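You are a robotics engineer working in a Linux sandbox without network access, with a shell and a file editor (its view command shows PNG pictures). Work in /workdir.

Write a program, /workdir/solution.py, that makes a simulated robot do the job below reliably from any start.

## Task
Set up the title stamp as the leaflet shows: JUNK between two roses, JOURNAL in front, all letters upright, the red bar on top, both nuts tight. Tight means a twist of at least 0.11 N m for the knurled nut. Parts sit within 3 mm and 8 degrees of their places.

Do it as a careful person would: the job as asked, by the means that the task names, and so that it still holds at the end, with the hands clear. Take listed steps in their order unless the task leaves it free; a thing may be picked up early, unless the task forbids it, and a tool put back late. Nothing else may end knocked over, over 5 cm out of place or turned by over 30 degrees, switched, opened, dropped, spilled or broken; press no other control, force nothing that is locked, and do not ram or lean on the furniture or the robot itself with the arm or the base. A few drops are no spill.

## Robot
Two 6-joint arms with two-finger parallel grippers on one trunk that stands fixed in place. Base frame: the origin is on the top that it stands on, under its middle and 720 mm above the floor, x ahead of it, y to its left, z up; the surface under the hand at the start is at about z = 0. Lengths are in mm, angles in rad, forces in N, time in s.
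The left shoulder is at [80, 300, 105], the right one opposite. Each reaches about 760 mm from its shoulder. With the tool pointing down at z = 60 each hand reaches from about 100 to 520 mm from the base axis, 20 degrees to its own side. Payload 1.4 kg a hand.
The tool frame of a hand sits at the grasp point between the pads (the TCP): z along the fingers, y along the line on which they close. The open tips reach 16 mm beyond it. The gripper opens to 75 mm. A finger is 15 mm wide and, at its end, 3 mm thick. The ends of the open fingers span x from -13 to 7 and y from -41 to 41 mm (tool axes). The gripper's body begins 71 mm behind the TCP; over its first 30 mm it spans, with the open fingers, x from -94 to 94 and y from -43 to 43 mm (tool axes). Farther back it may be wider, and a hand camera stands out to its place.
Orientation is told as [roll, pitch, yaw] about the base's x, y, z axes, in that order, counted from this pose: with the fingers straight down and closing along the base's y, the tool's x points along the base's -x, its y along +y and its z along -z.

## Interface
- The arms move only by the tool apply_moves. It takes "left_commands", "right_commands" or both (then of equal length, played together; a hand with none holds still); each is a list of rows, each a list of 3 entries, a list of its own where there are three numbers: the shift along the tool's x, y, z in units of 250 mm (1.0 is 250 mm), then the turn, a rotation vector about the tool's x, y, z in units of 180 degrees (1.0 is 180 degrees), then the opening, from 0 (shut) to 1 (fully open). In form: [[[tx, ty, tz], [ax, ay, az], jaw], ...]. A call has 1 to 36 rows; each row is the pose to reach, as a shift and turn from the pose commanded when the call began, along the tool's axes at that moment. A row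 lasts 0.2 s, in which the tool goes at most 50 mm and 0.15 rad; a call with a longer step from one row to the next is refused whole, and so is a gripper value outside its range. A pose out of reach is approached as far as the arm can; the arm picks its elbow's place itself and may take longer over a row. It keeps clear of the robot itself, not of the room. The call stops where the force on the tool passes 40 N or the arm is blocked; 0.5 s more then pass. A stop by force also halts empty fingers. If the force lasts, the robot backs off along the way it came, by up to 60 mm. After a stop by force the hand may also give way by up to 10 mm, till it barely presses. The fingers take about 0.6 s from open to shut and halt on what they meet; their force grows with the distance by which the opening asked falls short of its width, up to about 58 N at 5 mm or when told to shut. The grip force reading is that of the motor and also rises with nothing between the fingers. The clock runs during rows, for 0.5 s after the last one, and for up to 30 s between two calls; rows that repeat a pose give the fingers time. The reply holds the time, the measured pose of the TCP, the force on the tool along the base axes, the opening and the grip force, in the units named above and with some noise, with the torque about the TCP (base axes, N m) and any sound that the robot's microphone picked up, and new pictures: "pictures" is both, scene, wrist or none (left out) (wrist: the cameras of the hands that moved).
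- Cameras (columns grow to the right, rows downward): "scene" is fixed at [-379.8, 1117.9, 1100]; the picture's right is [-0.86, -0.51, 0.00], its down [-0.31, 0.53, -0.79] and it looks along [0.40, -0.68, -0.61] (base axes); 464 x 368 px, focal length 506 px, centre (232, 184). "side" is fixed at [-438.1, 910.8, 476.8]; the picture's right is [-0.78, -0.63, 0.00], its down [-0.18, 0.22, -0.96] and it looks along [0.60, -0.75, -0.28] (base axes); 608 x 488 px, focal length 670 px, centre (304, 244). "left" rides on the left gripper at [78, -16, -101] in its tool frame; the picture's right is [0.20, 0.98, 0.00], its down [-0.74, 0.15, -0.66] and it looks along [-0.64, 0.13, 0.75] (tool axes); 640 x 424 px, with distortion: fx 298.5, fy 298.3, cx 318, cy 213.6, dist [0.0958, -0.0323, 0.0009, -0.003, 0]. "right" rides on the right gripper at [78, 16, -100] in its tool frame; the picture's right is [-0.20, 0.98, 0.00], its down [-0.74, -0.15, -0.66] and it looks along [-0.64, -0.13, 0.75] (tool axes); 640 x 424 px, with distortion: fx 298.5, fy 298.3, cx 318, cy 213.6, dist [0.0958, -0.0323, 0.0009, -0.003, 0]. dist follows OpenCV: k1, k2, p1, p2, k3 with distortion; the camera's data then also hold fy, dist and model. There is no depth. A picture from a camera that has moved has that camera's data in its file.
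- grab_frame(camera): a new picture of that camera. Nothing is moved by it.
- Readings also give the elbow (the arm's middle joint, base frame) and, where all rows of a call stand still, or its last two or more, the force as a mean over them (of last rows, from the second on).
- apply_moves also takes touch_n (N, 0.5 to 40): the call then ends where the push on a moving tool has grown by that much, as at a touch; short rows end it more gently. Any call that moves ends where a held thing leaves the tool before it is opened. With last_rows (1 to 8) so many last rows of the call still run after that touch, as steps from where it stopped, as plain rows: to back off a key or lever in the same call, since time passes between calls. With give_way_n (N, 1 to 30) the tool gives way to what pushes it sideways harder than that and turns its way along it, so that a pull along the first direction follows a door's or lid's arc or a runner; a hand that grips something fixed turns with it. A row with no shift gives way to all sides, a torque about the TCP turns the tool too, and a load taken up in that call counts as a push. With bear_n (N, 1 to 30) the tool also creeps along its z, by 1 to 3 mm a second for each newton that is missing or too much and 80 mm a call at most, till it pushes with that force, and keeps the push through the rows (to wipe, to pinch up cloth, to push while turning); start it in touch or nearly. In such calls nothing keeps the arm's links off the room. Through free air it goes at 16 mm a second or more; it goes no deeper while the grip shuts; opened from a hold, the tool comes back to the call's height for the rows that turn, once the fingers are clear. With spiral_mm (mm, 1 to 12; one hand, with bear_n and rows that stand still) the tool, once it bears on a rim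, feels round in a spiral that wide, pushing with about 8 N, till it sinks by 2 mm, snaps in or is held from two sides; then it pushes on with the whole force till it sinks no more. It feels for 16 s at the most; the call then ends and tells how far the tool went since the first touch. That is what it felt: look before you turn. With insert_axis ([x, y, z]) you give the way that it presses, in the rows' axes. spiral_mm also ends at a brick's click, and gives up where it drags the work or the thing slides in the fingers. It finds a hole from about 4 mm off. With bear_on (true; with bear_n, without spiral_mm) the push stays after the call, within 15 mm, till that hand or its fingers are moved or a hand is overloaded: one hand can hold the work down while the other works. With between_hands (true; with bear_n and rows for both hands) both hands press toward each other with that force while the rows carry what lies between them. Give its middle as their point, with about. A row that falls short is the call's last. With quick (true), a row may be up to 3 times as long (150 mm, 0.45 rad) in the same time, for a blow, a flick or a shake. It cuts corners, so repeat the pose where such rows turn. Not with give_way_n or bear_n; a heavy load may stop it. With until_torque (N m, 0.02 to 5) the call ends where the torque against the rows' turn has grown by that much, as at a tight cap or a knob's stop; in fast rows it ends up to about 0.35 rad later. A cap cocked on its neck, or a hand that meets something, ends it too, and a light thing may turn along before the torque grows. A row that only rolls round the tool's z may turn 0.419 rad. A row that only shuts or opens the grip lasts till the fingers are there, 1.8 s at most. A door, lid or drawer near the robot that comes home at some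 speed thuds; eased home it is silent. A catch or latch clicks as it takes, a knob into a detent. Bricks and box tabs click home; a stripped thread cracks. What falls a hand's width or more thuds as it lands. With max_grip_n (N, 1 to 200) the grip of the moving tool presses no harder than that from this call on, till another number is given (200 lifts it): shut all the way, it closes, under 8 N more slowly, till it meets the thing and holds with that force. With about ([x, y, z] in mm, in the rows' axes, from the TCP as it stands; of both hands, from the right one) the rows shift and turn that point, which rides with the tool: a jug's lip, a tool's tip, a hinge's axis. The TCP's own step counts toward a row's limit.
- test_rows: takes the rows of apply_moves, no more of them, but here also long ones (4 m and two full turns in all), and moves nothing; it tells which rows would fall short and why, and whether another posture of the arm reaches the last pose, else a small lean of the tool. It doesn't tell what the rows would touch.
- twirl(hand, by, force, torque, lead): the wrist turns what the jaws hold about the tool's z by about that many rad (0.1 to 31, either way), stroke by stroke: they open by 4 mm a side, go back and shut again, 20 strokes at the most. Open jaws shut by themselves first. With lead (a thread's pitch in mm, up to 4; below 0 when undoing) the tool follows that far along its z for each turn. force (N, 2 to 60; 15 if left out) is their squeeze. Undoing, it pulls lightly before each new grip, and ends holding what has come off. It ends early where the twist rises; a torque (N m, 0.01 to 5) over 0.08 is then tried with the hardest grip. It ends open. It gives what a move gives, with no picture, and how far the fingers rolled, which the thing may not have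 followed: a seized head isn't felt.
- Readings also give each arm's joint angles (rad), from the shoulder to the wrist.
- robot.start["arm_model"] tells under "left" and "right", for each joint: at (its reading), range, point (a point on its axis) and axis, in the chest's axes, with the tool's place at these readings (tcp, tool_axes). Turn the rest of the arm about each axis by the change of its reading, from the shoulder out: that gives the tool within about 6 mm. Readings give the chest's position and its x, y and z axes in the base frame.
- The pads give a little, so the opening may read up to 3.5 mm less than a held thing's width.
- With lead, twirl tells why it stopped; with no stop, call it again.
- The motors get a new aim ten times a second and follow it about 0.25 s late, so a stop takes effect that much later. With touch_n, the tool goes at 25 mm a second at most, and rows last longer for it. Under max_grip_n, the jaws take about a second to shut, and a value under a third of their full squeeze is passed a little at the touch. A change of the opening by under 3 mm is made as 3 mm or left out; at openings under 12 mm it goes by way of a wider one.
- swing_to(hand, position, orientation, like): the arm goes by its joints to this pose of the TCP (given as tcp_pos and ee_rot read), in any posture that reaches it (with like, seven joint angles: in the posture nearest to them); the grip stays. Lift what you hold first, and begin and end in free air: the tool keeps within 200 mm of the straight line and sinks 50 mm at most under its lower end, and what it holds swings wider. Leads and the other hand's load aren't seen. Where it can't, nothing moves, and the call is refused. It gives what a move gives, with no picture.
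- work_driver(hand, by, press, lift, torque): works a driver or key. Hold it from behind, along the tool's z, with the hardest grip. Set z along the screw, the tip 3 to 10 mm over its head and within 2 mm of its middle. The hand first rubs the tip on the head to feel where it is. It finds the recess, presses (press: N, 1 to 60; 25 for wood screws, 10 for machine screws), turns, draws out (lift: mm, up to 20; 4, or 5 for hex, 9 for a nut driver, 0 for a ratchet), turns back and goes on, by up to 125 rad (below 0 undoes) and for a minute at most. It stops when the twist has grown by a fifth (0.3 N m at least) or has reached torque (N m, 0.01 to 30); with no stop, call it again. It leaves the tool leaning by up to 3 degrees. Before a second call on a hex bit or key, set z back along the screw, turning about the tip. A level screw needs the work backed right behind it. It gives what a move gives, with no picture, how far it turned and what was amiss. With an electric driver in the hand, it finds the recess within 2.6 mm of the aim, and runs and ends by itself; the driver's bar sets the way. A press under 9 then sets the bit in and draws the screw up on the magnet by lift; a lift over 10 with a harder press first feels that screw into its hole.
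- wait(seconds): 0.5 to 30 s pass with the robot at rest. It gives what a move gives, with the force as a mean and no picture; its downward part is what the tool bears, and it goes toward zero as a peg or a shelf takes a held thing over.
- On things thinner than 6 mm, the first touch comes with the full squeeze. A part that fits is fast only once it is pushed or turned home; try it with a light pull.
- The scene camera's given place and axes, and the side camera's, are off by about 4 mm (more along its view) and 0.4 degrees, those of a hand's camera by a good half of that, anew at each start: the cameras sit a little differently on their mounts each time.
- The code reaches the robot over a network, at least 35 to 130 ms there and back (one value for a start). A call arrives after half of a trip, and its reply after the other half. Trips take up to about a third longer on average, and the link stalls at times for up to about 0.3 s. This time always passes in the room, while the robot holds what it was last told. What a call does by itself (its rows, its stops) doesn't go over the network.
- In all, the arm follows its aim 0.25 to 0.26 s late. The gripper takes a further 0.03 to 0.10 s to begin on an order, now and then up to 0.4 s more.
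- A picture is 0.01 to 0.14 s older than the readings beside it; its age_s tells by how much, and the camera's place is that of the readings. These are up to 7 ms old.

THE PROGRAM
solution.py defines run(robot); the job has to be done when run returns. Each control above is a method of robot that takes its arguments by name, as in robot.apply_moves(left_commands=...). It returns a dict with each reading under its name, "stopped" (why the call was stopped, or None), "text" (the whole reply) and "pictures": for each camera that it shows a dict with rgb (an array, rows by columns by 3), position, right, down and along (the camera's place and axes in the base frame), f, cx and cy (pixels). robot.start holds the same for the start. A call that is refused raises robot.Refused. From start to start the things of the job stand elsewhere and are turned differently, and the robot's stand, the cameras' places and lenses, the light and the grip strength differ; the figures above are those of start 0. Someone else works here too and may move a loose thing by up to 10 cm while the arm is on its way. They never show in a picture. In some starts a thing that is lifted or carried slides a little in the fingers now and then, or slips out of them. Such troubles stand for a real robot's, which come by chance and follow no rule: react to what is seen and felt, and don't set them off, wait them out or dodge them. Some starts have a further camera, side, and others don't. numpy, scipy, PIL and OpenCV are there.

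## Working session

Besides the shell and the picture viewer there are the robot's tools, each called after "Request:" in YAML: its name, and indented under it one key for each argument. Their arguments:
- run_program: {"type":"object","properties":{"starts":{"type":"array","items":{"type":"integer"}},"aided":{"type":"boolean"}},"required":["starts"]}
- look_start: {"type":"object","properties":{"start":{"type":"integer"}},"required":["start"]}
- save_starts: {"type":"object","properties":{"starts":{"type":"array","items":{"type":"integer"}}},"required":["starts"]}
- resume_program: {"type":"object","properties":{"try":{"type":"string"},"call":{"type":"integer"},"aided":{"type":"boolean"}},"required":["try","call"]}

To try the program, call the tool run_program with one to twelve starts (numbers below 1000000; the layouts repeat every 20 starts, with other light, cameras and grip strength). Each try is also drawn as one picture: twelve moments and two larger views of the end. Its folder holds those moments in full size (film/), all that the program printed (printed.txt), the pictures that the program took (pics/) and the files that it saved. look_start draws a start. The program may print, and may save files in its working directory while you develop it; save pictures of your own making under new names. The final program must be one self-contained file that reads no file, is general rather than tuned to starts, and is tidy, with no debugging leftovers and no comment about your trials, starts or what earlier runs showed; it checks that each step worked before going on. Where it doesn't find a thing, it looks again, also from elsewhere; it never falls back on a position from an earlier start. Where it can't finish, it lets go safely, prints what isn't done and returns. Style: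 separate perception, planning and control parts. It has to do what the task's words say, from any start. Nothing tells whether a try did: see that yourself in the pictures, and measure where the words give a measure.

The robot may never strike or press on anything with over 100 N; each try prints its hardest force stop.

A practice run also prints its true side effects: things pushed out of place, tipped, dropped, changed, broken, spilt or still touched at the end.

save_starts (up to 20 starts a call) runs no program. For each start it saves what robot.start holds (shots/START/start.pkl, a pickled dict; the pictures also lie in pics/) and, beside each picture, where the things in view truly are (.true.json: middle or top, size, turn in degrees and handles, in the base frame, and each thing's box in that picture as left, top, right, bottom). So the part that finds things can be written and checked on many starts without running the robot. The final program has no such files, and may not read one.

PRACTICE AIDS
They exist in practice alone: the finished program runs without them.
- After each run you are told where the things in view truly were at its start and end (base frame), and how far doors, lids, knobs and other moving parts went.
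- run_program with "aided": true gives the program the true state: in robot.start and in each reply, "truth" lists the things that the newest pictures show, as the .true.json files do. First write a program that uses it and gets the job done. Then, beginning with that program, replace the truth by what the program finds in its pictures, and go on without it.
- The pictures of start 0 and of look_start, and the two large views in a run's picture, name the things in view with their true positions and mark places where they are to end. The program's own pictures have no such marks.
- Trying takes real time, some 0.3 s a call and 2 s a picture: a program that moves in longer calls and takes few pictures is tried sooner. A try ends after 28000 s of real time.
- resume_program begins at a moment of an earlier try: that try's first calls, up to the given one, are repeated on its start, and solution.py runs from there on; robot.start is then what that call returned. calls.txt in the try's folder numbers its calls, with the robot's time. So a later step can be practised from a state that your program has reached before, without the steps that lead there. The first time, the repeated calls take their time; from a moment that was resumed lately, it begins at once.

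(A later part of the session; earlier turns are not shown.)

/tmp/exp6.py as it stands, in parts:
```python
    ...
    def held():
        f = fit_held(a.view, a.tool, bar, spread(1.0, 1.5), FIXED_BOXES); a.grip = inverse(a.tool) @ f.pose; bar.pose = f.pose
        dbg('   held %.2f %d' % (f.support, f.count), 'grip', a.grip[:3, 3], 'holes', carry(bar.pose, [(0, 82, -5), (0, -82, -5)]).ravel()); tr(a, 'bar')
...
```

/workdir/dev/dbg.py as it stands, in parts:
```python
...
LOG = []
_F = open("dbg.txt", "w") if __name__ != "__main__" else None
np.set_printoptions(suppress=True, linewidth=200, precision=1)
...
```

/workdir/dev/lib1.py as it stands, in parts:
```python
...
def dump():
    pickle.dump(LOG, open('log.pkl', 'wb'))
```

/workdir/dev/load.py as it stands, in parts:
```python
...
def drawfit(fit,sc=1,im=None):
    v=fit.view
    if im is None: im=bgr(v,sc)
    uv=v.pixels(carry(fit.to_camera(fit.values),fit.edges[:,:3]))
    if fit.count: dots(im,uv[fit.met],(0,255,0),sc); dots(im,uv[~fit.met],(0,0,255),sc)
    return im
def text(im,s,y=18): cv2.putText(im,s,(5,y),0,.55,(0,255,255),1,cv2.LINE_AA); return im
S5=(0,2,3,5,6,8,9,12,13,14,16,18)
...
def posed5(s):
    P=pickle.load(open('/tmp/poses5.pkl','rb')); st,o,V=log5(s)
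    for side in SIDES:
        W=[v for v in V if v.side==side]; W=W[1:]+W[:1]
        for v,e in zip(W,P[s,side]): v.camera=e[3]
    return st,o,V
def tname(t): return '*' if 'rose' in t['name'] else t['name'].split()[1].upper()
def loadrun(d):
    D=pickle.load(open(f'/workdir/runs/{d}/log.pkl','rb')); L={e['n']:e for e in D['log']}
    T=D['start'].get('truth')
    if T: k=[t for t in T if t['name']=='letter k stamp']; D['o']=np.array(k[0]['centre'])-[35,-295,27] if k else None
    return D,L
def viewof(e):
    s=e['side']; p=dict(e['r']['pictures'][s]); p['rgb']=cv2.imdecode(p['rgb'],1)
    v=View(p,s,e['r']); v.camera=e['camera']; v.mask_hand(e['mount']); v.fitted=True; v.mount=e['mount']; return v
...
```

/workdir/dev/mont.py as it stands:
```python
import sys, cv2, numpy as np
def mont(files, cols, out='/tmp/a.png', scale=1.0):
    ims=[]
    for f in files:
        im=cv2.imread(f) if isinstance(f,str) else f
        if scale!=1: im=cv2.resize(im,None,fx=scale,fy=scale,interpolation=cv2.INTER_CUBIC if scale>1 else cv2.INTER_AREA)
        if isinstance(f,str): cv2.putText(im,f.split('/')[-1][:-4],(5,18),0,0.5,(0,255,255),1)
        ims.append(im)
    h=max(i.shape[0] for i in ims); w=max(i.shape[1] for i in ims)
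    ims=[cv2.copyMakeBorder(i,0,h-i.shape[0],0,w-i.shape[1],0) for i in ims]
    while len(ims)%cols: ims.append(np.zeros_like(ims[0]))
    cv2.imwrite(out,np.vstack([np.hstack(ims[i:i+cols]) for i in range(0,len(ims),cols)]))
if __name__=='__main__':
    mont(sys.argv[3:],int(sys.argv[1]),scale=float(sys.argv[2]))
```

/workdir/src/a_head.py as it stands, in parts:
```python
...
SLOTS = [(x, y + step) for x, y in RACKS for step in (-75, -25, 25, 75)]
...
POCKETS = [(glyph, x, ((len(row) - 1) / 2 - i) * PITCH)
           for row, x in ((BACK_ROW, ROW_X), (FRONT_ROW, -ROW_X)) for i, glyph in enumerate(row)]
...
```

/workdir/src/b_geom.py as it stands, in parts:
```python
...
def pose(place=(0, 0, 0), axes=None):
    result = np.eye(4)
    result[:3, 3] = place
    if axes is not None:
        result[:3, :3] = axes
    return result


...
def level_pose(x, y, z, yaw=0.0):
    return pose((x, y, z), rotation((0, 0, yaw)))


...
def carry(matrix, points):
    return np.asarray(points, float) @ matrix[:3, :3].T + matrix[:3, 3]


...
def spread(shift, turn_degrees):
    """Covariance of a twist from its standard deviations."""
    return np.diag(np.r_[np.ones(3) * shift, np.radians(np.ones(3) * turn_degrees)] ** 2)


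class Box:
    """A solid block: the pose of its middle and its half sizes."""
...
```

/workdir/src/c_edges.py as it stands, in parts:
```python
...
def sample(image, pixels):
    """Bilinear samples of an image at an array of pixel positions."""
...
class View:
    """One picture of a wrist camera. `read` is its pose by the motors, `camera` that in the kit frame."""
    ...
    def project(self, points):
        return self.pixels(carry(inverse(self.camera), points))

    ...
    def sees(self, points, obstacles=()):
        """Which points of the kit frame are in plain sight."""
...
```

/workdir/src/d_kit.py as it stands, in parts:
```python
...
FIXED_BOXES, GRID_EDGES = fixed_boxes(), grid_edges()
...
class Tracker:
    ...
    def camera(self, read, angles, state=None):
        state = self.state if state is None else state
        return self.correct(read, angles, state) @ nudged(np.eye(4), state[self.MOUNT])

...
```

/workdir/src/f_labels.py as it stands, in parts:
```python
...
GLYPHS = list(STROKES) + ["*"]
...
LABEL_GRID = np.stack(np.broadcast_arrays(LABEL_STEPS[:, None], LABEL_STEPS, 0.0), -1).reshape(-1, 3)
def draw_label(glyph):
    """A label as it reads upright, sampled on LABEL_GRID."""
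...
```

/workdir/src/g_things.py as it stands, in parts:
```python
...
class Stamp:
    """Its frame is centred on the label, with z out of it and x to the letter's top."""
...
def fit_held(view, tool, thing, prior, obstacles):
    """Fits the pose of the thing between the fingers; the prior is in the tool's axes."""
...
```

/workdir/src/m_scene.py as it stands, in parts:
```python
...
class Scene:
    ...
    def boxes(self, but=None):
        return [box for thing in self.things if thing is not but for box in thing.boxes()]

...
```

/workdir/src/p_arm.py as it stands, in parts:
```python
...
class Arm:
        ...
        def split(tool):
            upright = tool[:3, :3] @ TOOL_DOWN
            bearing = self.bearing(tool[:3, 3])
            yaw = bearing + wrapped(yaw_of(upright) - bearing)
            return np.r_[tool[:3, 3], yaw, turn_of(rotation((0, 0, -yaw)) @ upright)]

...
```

```bash
cd /workdir; cat >> dev/load.py <<'EOF'
def things_of(e):
    out=[]
    for t in e['things']:
        c=globals()[t['cls']]; o=c.__new__(c); o.__dict__.update(t); out.append(o)
    return out
def truth_near(e,o,thing):
    key={'rose stamp':'rose'}.get(str(thing),'letter '+thing.glyph.lower() if isinstance(thing,Stamp) else str(thing))
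    c=thing.boxes()[0].middle[:3,3] if not isinstance(thing,Bar) else carry(thing.pose,(0,0,12))
    T=sorted((t for t in e['r'].get('truth') or [] if key in t['name']),key=lambda t:np.linalg.norm(t['centre']-o-c))
    return (T[0],T[0]['centre']-o-c) if T else (None,None)
EOF
cat > /tmp/t19.py <<'EOF'
# scan truth for jumps of things that no hand was near
exec(open('/workdir/dev/load.py').read())
for d in sys.argv[1:]:
    D,L=loadrun(d); o=D['o']; print('==',d,'o',o); k=0
    P=[[t['name'],np.array(t['centre'],float)-o,0] for t in D['start']['truth']]
    for n,e in L.items():
        T=e['r'].get('truth') or []
        for name in set(t['name'] for t in T):
            cs=[(np.array(t['centre'],float)-o,t) for t in T if t['name']==name]; ps=[p for p in P if p[0]==name]
            if not ps or len(cs)>len(ps): continue
            order=min(itertools.permutations(ps,len(cs)),key=lambda q:sum(np.linalg.norm(p[1]-c[0])**.5 for p,c in zip(q,cs)))
            for p,(c,t) in zip(order,cs):
                if np.linalg.norm(c-p[1])>3:
                    near=min(np.linalg.norm(L[m]['tool'][:3,3]-p[1]) for m in range(max(1,p[2]),n+1) if 'tool' in L[m])
                    if near>45 and k<6: print(n,name,p[1],'->',c,t['tilt'],'near',round(near)); k+=1
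                p[1],p[2]=c,n
EOF
python3 /tmp/t19.py 013_start{0,1,2,3,4,6} | head -40
cat > /tmp/t21.py <<'EOF'
exec(open('/workdir/dev/load.py').read())
R=[];E={}
for d in sys.argv[1:]:
    D,L=loadrun(d); o=D['o']
    for n,e in L.items():
        if 'max_grip_n' in e['kw'] and e['camera'] is not None and n+2 in L and L[n+2]['load']:
            s=e['side']; mv=np.array(e['r'][s+'_tcp_pos'])-L[n-1]['r'][s+'_tcp_pos']; ds=[]
            for m in range(n+2,n+12):
                if m in L and L[m]['load'] and L[m]['camera'] is not None:
                    th=[t for t in things_of(L[m]) if t.held][0]; t,dd=truth_near(L[m],o,th)
                    if t: ds.append(L[m]['tool'][:3,:3].T@dd)
                else: break
            if ds: E.setdefault(type(th).__name__,[]).append(np.r_[mv,np.median(ds,0),L[n+2]['grip'][:3,3]])
for k,v in E.items():
    v=np.array(v); print(k,len(v),'move rms',np.sqrt((v[:,:3]**2).mean(0)),'max',np.abs(v[:,:3]).max(0),'\n  err(tool axes) mean',v[:,3:6].mean(0),'sd',v[:,3:6].std(0),'max',np.abs(v[:,3:6]).max(0),'grip y mean/sd',v[:,7].mean().round(2),v[:,7].std().round(2))
    if k!='Stamp': print(v)
EOF
python3 /tmp/t21.py 013_start{0,1,2,3,4,6} | head -40
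```

```text
== 013_start0 o [275.  30.   0.]
== 013_start1 o [275.  30.   0.]
== 013_start2 o [275. -20.   0.]
472 letter n stamp [19. 17. 57.] -> [14. 17. 55.] 90 near 84
472 pressure bar [-4.  0. 74.] -> [-14.  -2.  77.] 27 near 98
473 pressure bar [-14.  -2.  77.] -> [-17.  -2.  79.] 24 near 102
480 pressure bar [-16.  -2.  81.] -> [-16.  -2.  77.] 14 near 88
489 letter k stamp [ 18. -29.  28.] -> [ 21. -29.  27.] 4 near 119
489 letter n stamp [ 18. -10.  28.] -> [ 21. -10.  27.] 1 near 102
== 013_start3 o [275. -70.   0.]
== 013_start4 o [275. -20.   0.]
== 013_start6 o [ 275. -120.    0.]
Stamp 68 move rms [0.51 0.5  0.58] max [1.5 1.5 2. ] 
  err(tool axes) mean [ 0.13 -0.05 -0.18] sd [0.34 0.45 0.38] max [0.9  1.03 1.19] grip y mean/sd 0.06 0.54
Bar 6 move rms [0.72 0.72 0.34] max [1.1 0.9 0.5] 
  err(tool axes) mean [ 0.26  0.17 -0.52] sd [0.24 0.36 0.13] max [0.66 0.73 0.69] grip y mean/sd -0.16 0.49
[[ 1.1  -0.8   0.5   0.26  0.57 -0.53 -1.72 -0.74 27.24]
 [ 0.4   0.1  -0.3   0.31  0.73 -0.42  1.74 -0.87 27.03]
 [ 1.    0.8   0.5  -0.15 -0.21 -0.3  -0.56  0.53 27.34]
 [ 0.1   0.9  -0.3   0.2  -0.11 -0.6  -1.75  0.02 29.26]
 [ 0.7   0.4   0.    0.66  0.03 -0.61 -1.49  0.07 28.24]
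 [ 0.5   0.9  -0.1   0.27 -0.01 -0.69 -1.37  0.04 28.46]]
Nut 13 move rms [0.71 0.44 0.7 ] max [1.6 1.2 1.9] 
  err(tool axes) mean [-1.05 -0.62 -0.24] sd [1.21 0.8  1.07] max [3.39 1.68 3.2 ] grip y mean/sd 0.57 0.78
[[ 0.4  -0.5   0.   -0.88  0.2   0.26  0.64 -0.22  6.34]
 [ 0.4  -0.2   0.   -1.27 -1.68  0.35  0.21  1.62  5.88]
 [ 1.    0.3  -0.2   1.74 -1.06 -0.8  -0.82  1.08  7.52]
 [-0.2  -0.1   0.1  -1.6  -0.21  0.35  0.37  0.1   7.62]
 [ 0.1   0.2  -1.3  -0.88 -0.78 -0.44  0.09  0.93  6.02]
 [ 0.2  -0.2   0.1  -1.52  0.53  1.12  0.9  -0.21  5.6 ]
 [ 0.7  -0.3  -0.9  -1.82 -0.84 -0.06  1.35  0.31  7.43]
 [ 0.2   0.4   0.   -1.41  1.03 -0.2   0.14 -1.19  7.84]
 [ 0.8   0.    0.1  -0.87 -1.64  0.16  0.69  1.53  8.34]
 [ 1.2  -0.6  -0.3   0.98 -0.66 -1.58  0.91  0.87  8.04]
 [ 0.1   0.2   0.3  -1.17 -0.73  0.69  1.14  0.49  7.83]
 [ 1.6   1.2   1.9  -3.39 -1.63 -3.2   1.22  1.49 10.56]
 [-0.1   0.1  -0.1  -1.49 -0.66  0.18  0.58  0.54  5.8 ]]
```

```bash
cd /workdir; cat > /tmp/t22.py <<'EOF'
exec(open('/workdir/dev/load.py').read())
rng=np.random.default_rng(1); ims=[]
for d in sys.argv[2:]:
    D,L=loadrun(d)
    E=[e for e in L.values() if e['load'] and sys.argv[1] in e['load'] and e['camera'] is not None]
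    for i in rng.choice(len(E),4,replace=False):
        e=E[i]; v=viewof(e); th=[t for t in things_of(e) if t.held][0]
        fit=fit_held(v,e['tool'],th,spread((2,.5,2),(.7,3,.7)),FIXED_BOXES+[b for t in things_of(e) if not t.held for b in t.boxes()])
        u=v.project(e['tool'][:3,3]+[0,0,-16]).astype(int)*3; im=drawfit(fit,3)[u[1]-170:u[1]+130,u[0]-150:u[0]+150].copy()
        ims.append(text(text(im,f'{d[-1]} #{e["n"]} z{e["tool"][2,3]:.0f} {fit.support:.2f}'),f'{fit.values[:3].round(1)} {np.degrees(fit.values[4]):.1f}',290))
mont(ims,6)
EOF
python3 /tmp/t22.py stamp 013_start{0,1,2,3,4,6}
```

```text
(no output)
```

View /tmp/a.png

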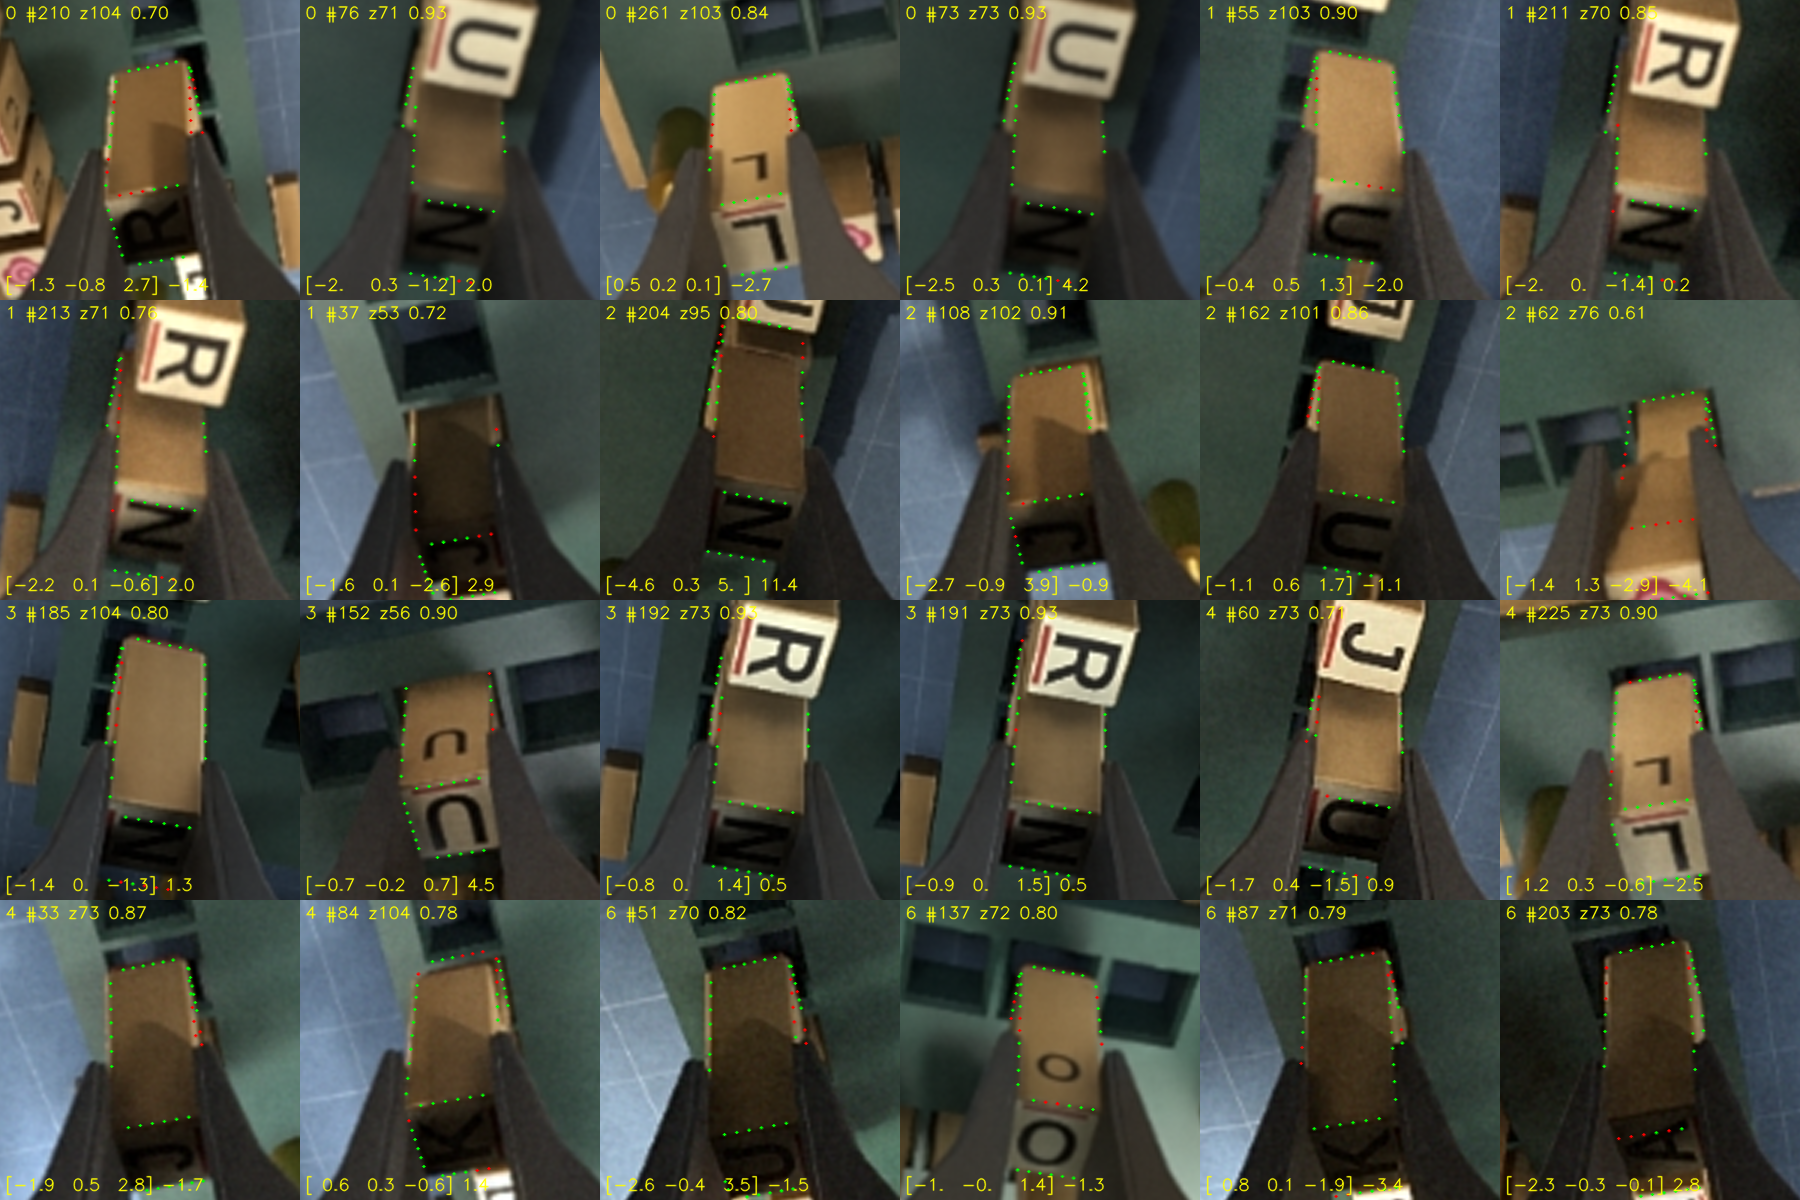

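```bash
cd /workdir; cat > /tmp/t23.py <<'EOF'
# label benchmark samples -> /tmp/lab.pkl : (run,n,cat,glyph,pose,crop view)
exec(open('/workdir/dev/load.py').read())
rng=np.random.default_rng(0); S=[]
def crop(v,p):
    u=v.project(p).astype(int); w=copy.copy(v); x0,y0=max(0,u[0]-60),max(0,u[1]-60)
    w.image=(v.image[y0:u[1]+60,x0:u[0]+60]*255+.5).astype(np.uint8); w.free=v.free[y0:u[1]+60,x0:u[0]+60].copy(); w.centre=v.centre-(x0,y0); return w.__dict__
def add(tag,v,T,o,tool,held,frac):
    P=[(t,level_pose(*(np.array(t['centre'])-o+[0,0,21]),np.radians(t['yaw']+90))) for t in T if 'stamp' in t['name'] and t['tilt']<4 and t['foot_top_z'][0]<7.5]
    boxes=[Stamp('x',p).boxes()[0] for t,p in P]+[Box(pose(np.array(t['centre'])-o),(17,95,17)) for t in T if 'bar' in t['name']]
    if held is not None:
        boxes+=held.boxes()
        if isinstance(held,Stamp) and rng.random()<.6: S.append((tag,'held',held.glyph,held.pose,crop(v,held.pose[:3,3])))
    for t,p in P:
        if held is not None and np.linalg.norm(held.pose[:3,3]-p[:3,3])<10: continue
        eye=v.camera[:3,3]; g=carry(p,LABEL_GRID[::7])+[0,0,.5]
        if np.linalg.norm(p[:2,3]-eye[:2])>1.3*(eye[2]-48) or v.sees(g,boxes+FIXED_BOXES).mean()<.97: continue
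        near=tool is not None and np.linalg.norm(tool[:3,3]-p[:3,3])<14
        if near or rng.random()<frac: S.append((tag,'near' if near else 'free',tname(t),p,crop(v,p[:3,3])))
    for x,y in [(x,y) for _,x,y in POCKETS]+SLOTS:
        p=pose((x,y,48)); eye=v.camera[:3,3]
        if all(np.linalg.norm(q[:2,3]-(x,y))>12 for t,q in P) and rng.random()<frac*.5 and np.linalg.norm(p[:2,3]-eye[:2])<1.3*(eye[2]-48) and v.sees(carry(p,LABEL_GRID[::7]),boxes).mean()>.97:
            S.append((tag,'none','-',p,crop(v,p[:3,3])))
for d in sys.argv[1:]:
    D,L=loadrun(d)
    for n,e in L.items():
        if e['camera'] is None or n<4: continue
        h=[t for t in things_of(e) if t.held]
        if h and np.linalg.norm(truth_near(e,D['o'],h[0])[1] if truth_near(e,D['o'],h[0])[0] else 9)>3: continue
        add((d,n),viewof(e),e['r']['truth'],D['o'],e['tool'],h[0] if h else None,1 if n<10 else .1)
for s in S5:
    st,o,V=posed5(s)
    for i,v in enumerate(V): add((f'005_{s}',i),v,v.truth,o,None,None,.35)
pickle.dump(S,open('/tmp/lab.pkl','wb'))
import collections; print(collections.Counter(s[1] for s in S))
EOF
time python3 /tmp/t23.py 013_start{0,1,2,3,4,6} | tail -5; ls -la /tmp/lab.pkl
```

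```text
Counter({'free': 583, 'none': 334, 'held': 238, 'near': 175})
-rw-r--r-- 1 agent agent 76304772 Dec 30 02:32 /tmp/lab.pkl
real	0m26.397s
user	0m25.581s
sys	0m0.935s
```

```bash
cd /workdir; cat > /tmp/t24.py <<'EOF'
exec(open('/workdir/dev/load.py').read())
S=pickle.load(open('/tmp/lab.pkl','rb'))
def mk(d):
    v=View.__new__(View); v.__dict__.update(d); v.image=v.image.astype(np.float32)/255; return v
def variant(deg,close,w=(0.3,0.5,0.2),blur=0.8):
    x,y=LABEL_GRID[:,0]/6,LABEL_GRID[:,1]/6
    B=np.linalg.qr(np.array([x**i*y**j for i in range(deg+1) for j in range(deg+1-i)]).T)[0].astype(np.float32)
    def prep(flat,cell):
        g=np.log(flat@np.float32(w)+0.01)
        if close:
            k=int(close/cell)|1; g=g-cv2.morphologyEx(g,cv2.MORPH_CLOSE,cv2.getStructuringElement(cv2.MORPH_ELLIPSE,(k,k)))
        return np.exp(g) if close else g
    def feat(p):
        p=p-(p@B)@B.T; n=np.linalg.norm(p,axis=1); return p/(n[:,None]+1e-6),n/26
    T=[]
    for g in GLYPHS:
        im=cv2.copyMakeBorder(draw_label(g)/255,8,8,8,8,cv2.BORDER_CONSTANT,value=(1,1,1))
        t=prep(np.float32(im),0.5)[8:-8,8:-8]
        T+=[np.rot90(t,q).ravel() for q in range(4)]
    bank=feat(np.array(T))[0]
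    def read(view,guess,span):
        cell,half=0.25,60; steps=np.arange(-half,half+1)*cell
        plane=carry(guess,np.stack(np.broadcast_arrays(steps,steps[:,None],0.0),-1))
        flat=prep(cv2.GaussianBlur(sample(view.image,view.project(plane)),(0,0),blur),cell)
        def search(middle,shifts,turns,bank):
            trials=middle+np.array(list(itertools.product(shifts,shifts,turns))); cos,sin=np.cos(trials[:,2:]),np.sin(trials[:,2:]); x,y=LABEL_GRID[:,0],LABEL_GRID[:,1]
            px=np.stack([trials[:,:1]+cos*x-sin*y,trials[:,1:2]+sin*x+cos*y],-1); vec,con=feat(sample(flat,px/cell+half))
            sc=vec@bank.T*np.minimum(1,con/0.01)[:,None]; return trials[sc.argmax(0)],sc.max(0)
        places,scores=search(0,np.arange(-span,span+.1),np.radians([-15,0,15]),bank); out={}
        for en in list(np.argsort(-scores)[:4])+[4*GLYPHS.index(view.g)]*(view.g!='-'):
            if en in out: continue
            p=places[en]
            for sh,tu in ((.6,.12),(.3,.06),(.15,.03)): (p,),(s,)=search(p,(-sh,0,sh),(-tu,0,tu),bank[[en]])
            out[en]=(s,p)
        return out
    return read
def bench(read,name):
    R={}
    for tag,cat,g,p,d in S[::2]:
        v=mk(d); v.g=g; out=read(v,p,3.0)
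        if g=='-': R.setdefault(cat,[]).append((max(s for s,_ in out.values()),0,0)); continue
        s,q=out[4*GLYPHS.index(g)]; other=max([s2 for en,(s2,_) in out.items() if GLYPHS[en//4]!=g] or [0])
        R.setdefault(cat,[]).append((s,s-other,np.hypot(*q[:2])))
    print(name)
    for c in ('free','near','held','none'):
        a=np.array(R[c]); print('  ',c,'score',np.percentile(a[:,0],[0,1,5,50] if c!='none' else [100,99,95,50]),'margin',np.percentile(a[:,1],[0,1,5,50]),'off',np.percentile(a[:,2],[50,95,99]))
if __name__=='__main__':
    for a in eval(sys.argv[1]): bench(variant(*a),a)
EOF
time python3 /tmp/t24.py "[(0,0),(1,0),(2,0),(3,0),(0,3.5),(1,3.5),(1,4.5),(2,3.5)]"
```

```text
Traceback (most recent call last):
  File "/tmp/t24.py", line 48, in <module>
    for a in eval(sys.argv[1]): bench(variant(*a),a)
                                ~~~~~^^^^^^^^^^^^^^^
  File "/tmp/t24.py", line 40, in bench
    v=mk(d); v.g=g; out=read(v,p,3.0)
                        ~~~~^^^^^^^^^
  File "/tmp/t24.py", line 30, in read
    for en in list(np.argsort(-scores)[:4])+[4*GLYPHS.index(view.g)]*(view.g!='-'):
                                               ~~~~~~~~~~~~^^^^^^^^
ValueError: '-' is not in list

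real	0m0.482s
user	0m0.673s
sys	0m0.076s
```

```bash
cd /workdir; sed -i "s/+\[4\*GLYPHS.index(view.g)\]\*(view.g!='-'):/+([4*GLYPHS.index(view.g)] if view.g!='-' else []):/" /tmp/t24.py; time python3 /tmp/t24.py "[(0,0),(1,0),(2,0),(3,0),(0,3.5),(1,3.5),(1,4.5),(2,3.5)]"
```

```text
(0, 0)
   free score [0.16 0.45 0.83 0.97] margin [-0.25 -0.06  0.22  0.3 ] off [0.34 0.71 2.57]
   near score [0.55 0.57 0.58 0.93] margin [-0.11 -0.1  -0.06  0.24] off [0.34 0.76 0.76]
   held score [0.31 0.31 0.58 0.78] margin [-0.15 -0.15 -0.07  0.17] off [0.54 1.49 2.02]
   none score [0.98 0.98 0.97 0.55] margin [0. 0. 0. 0.] off [0. 0. 0.]
(1, 0)
   free score [0.11 0.45 0.84 0.97] margin [-0.56 -0.08  0.23  0.29] off [0.34 0.71 2.48]
   near score [0.86 0.87 0.88 0.96] margin [0.1  0.14 0.16 0.25] off [0.3  0.55 0.59]
   held score [0.47 0.48 0.69 0.85] margin [-0.01  0.04  0.11  0.2 ] off [0.47 1.33 1.85]
   none score [0.98 0.98 0.97 0.63] margin [0. 0. 0. 0.] off [0. 0. 0.]
(2, 0)
   free score [0.11 0.28 0.86 0.97] margin [-0.47 -0.23  0.25  0.35] off [0.34 0.71 1.5 ]
   near score [0.85 0.86 0.87 0.95] margin [0.13 0.18 0.2  0.31] off [0.3  0.55 0.7 ]
   held score [0.59 0.59 0.62 0.88] margin [-0.02 -0.02  0.08  0.25] off [0.47 1.33 1.82]
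   none score [0.97 0.97 0.96 0.55] margin [0. 0. 0. 0.] off [0. 0. 0.]
(3, 0)
   free score [0.18 0.34 0.87 0.97] margin [-0.4  -0.19  0.22  0.32] off [0.34 0.72 1.84]
   near score [0.89 0.92 0.93 0.96] margin [0.13 0.17 0.2  0.29] off [0.34 0.55 0.7 ]
   held score [0.63 0.63 0.67 0.9 ] margin [0.03 0.06 0.1  0.24] off [0.47 1.33 1.85]
   none score [0.97 0.97 0.96 0.55] margin [0. 0. 0. 0.] off [0. 0. 0.]
(0, 3.5)
   free score [0.15 0.47 0.85 0.92] margin [-0.37 -0.03  0.2   0.26] off [0.3  0.71 1.22]
   near score [0.82 0.86 0.89 0.95] margin [0.13 0.16 0.2  0.28] off [0.34 0.55 0.64]
   held score [0.7  0.73 0.8  0.89] margin [0.12 0.15 0.16 0.24] off [0.54 1.35 1.93]
   none score [0.96 0.96 0.94 0.57] margin [0. 0. 0. 0.] off [0. 0. 0.]
(1, 3.5)
   free score [0.16 0.45 0.87 0.94] margin [-0.4  -0.04  0.18  0.24] off [0.3  0.72 1.26]
   near score [0.87 0.87 0.9  0.96] margin [0.15 0.17 0.19 0.27] off [0.34 0.55 0.64]
   held score [0.75 0.76 0.8  0.9 ] margin [0.13 0.13 0.15 0.23] off [0.55 1.35 1.93]
   none score [0.96 0.96 0.95 0.59] margin [0. 0. 0. 0.] off [0. 0. 0.]
(1, 4.5)
   free score [0.17 0.46 0.89 0.95] margin [-0.46 -0.03  0.18  0.24] off [0.34 0.72 1.51]
   near score [0.85 0.88 0.9  0.96] margin [0.13 0.17 0.19 0.26] off [0.34 0.55 0.64]
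   held score [0.7  0.72 0.74 0.9 ] margin [0.13 0.14 0.15 0.23] off [0.55 1.36 1.93]
   none score [0.97 0.96 0.95 0.62] margin [0. 0. 0. 0.] off [0. 0. 0.]
(2, 3.5)
   free score [0.13 0.31 0.86 0.94] margin [-0.35 -0.12  0.22  0.29] off [0.3  0.72 1.26]
   near score [0.86 0.87 0.9  0.96] margin [0.16 0.17 0.24 0.32] off [0.34 0.55 0.64]
   held score [0.74 0.78 0.81 0.89] margin [0.12 0.13 0.17 0.28] off [0.55 1.35 1.93]
   none score [0.95 0.95 0.94 0.56] margin [0. 0. 0. 0.] off [0. 0. 0.]
real	0m31.028s
user	0m57.189s
sys	0m3.884s
```

```bash
cd /workdir; cat > /tmp/t25.py <<'EOF'
exec(open('/tmp/t24.py').read().split("if __name__")[0])
read=variant(2,3.5); bad=[];fp=[]
for tag,cat,g,p,d in S:
    v=mk(d); v.g=g; out=read(v,p,3.0)
    if g=='-': en=max(out,key=lambda e:out[e][0]); fp.append((-out[en][0],tag,GLYPHS[en//4],v,p))
    else: bad.append((out[4*GLYPHS.index(g)][0],tag,g+cat,v,p))
ims=[]
for lst,k in ((bad,27),(fp,27)):
    lst.sort(key=lambda a:a[0]); print([round(abs(float(a[0])),2) for a in lst[:50]])
    for s,tag,g,v,p in lst[:k]:
        u=v.project(p[:3,3]).astype(int); im=cv2.resize(cv2.getRectSubPix(bgr(v),(66,66),tuple(map(float,u))),(200,200),interpolation=cv2.INTER_CUBIC)
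        ims.append(text(text(im,f'{tag[0][-4:]} {tag[1]}'),f'{g} {abs(s):.2f}',190))
mont(ims,9)
EOF
python3 /tmp/t25.py
```

```text
[0.13, 0.14, 0.15, 0.21, 0.21, 0.26, 0.27, 0.29, 0.34, 0.63, 0.69, 0.74, 0.75, 0.77, 0.78, 0.78, 0.78, 0.78, 0.78, 0.78, 0.78, 0.79, 0.79, 0.79, 0.8, 0.8, 0.8, 0.8, 0.81, 0.81, 0.81, 0.81, 0.81, 0.81, 0.81, 0.81, 0.82, 0.82, 0.82, 0.82, 0.82, 0.82, 0.83, 0.83, 0.83, 0.83, 0.83, 0.83, 0.83, 0.83]
[0.95, 0.95, 0.95, 0.95, 0.95, 0.95, 0.95, 0.94, 0.94, 0.94, 0.94, 0.94, 0.94, 0.94, 0.94, 0.94, 0.94, 0.94, 0.94, 0.94, 0.94, 0.94, 0.94, 0.94, 0.93, 0.93, 0.93, 0.93, 0.93, 0.93, 0.93, 0.93, 0.93, 0.93, 0.93, 0.93, 0.93, 0.93, 0.93, 0.93, 0.93, 0.93, 0.93, 0.92, 0.92, 0.92, 0.92, 0.92, 0.92, 0.91]
```

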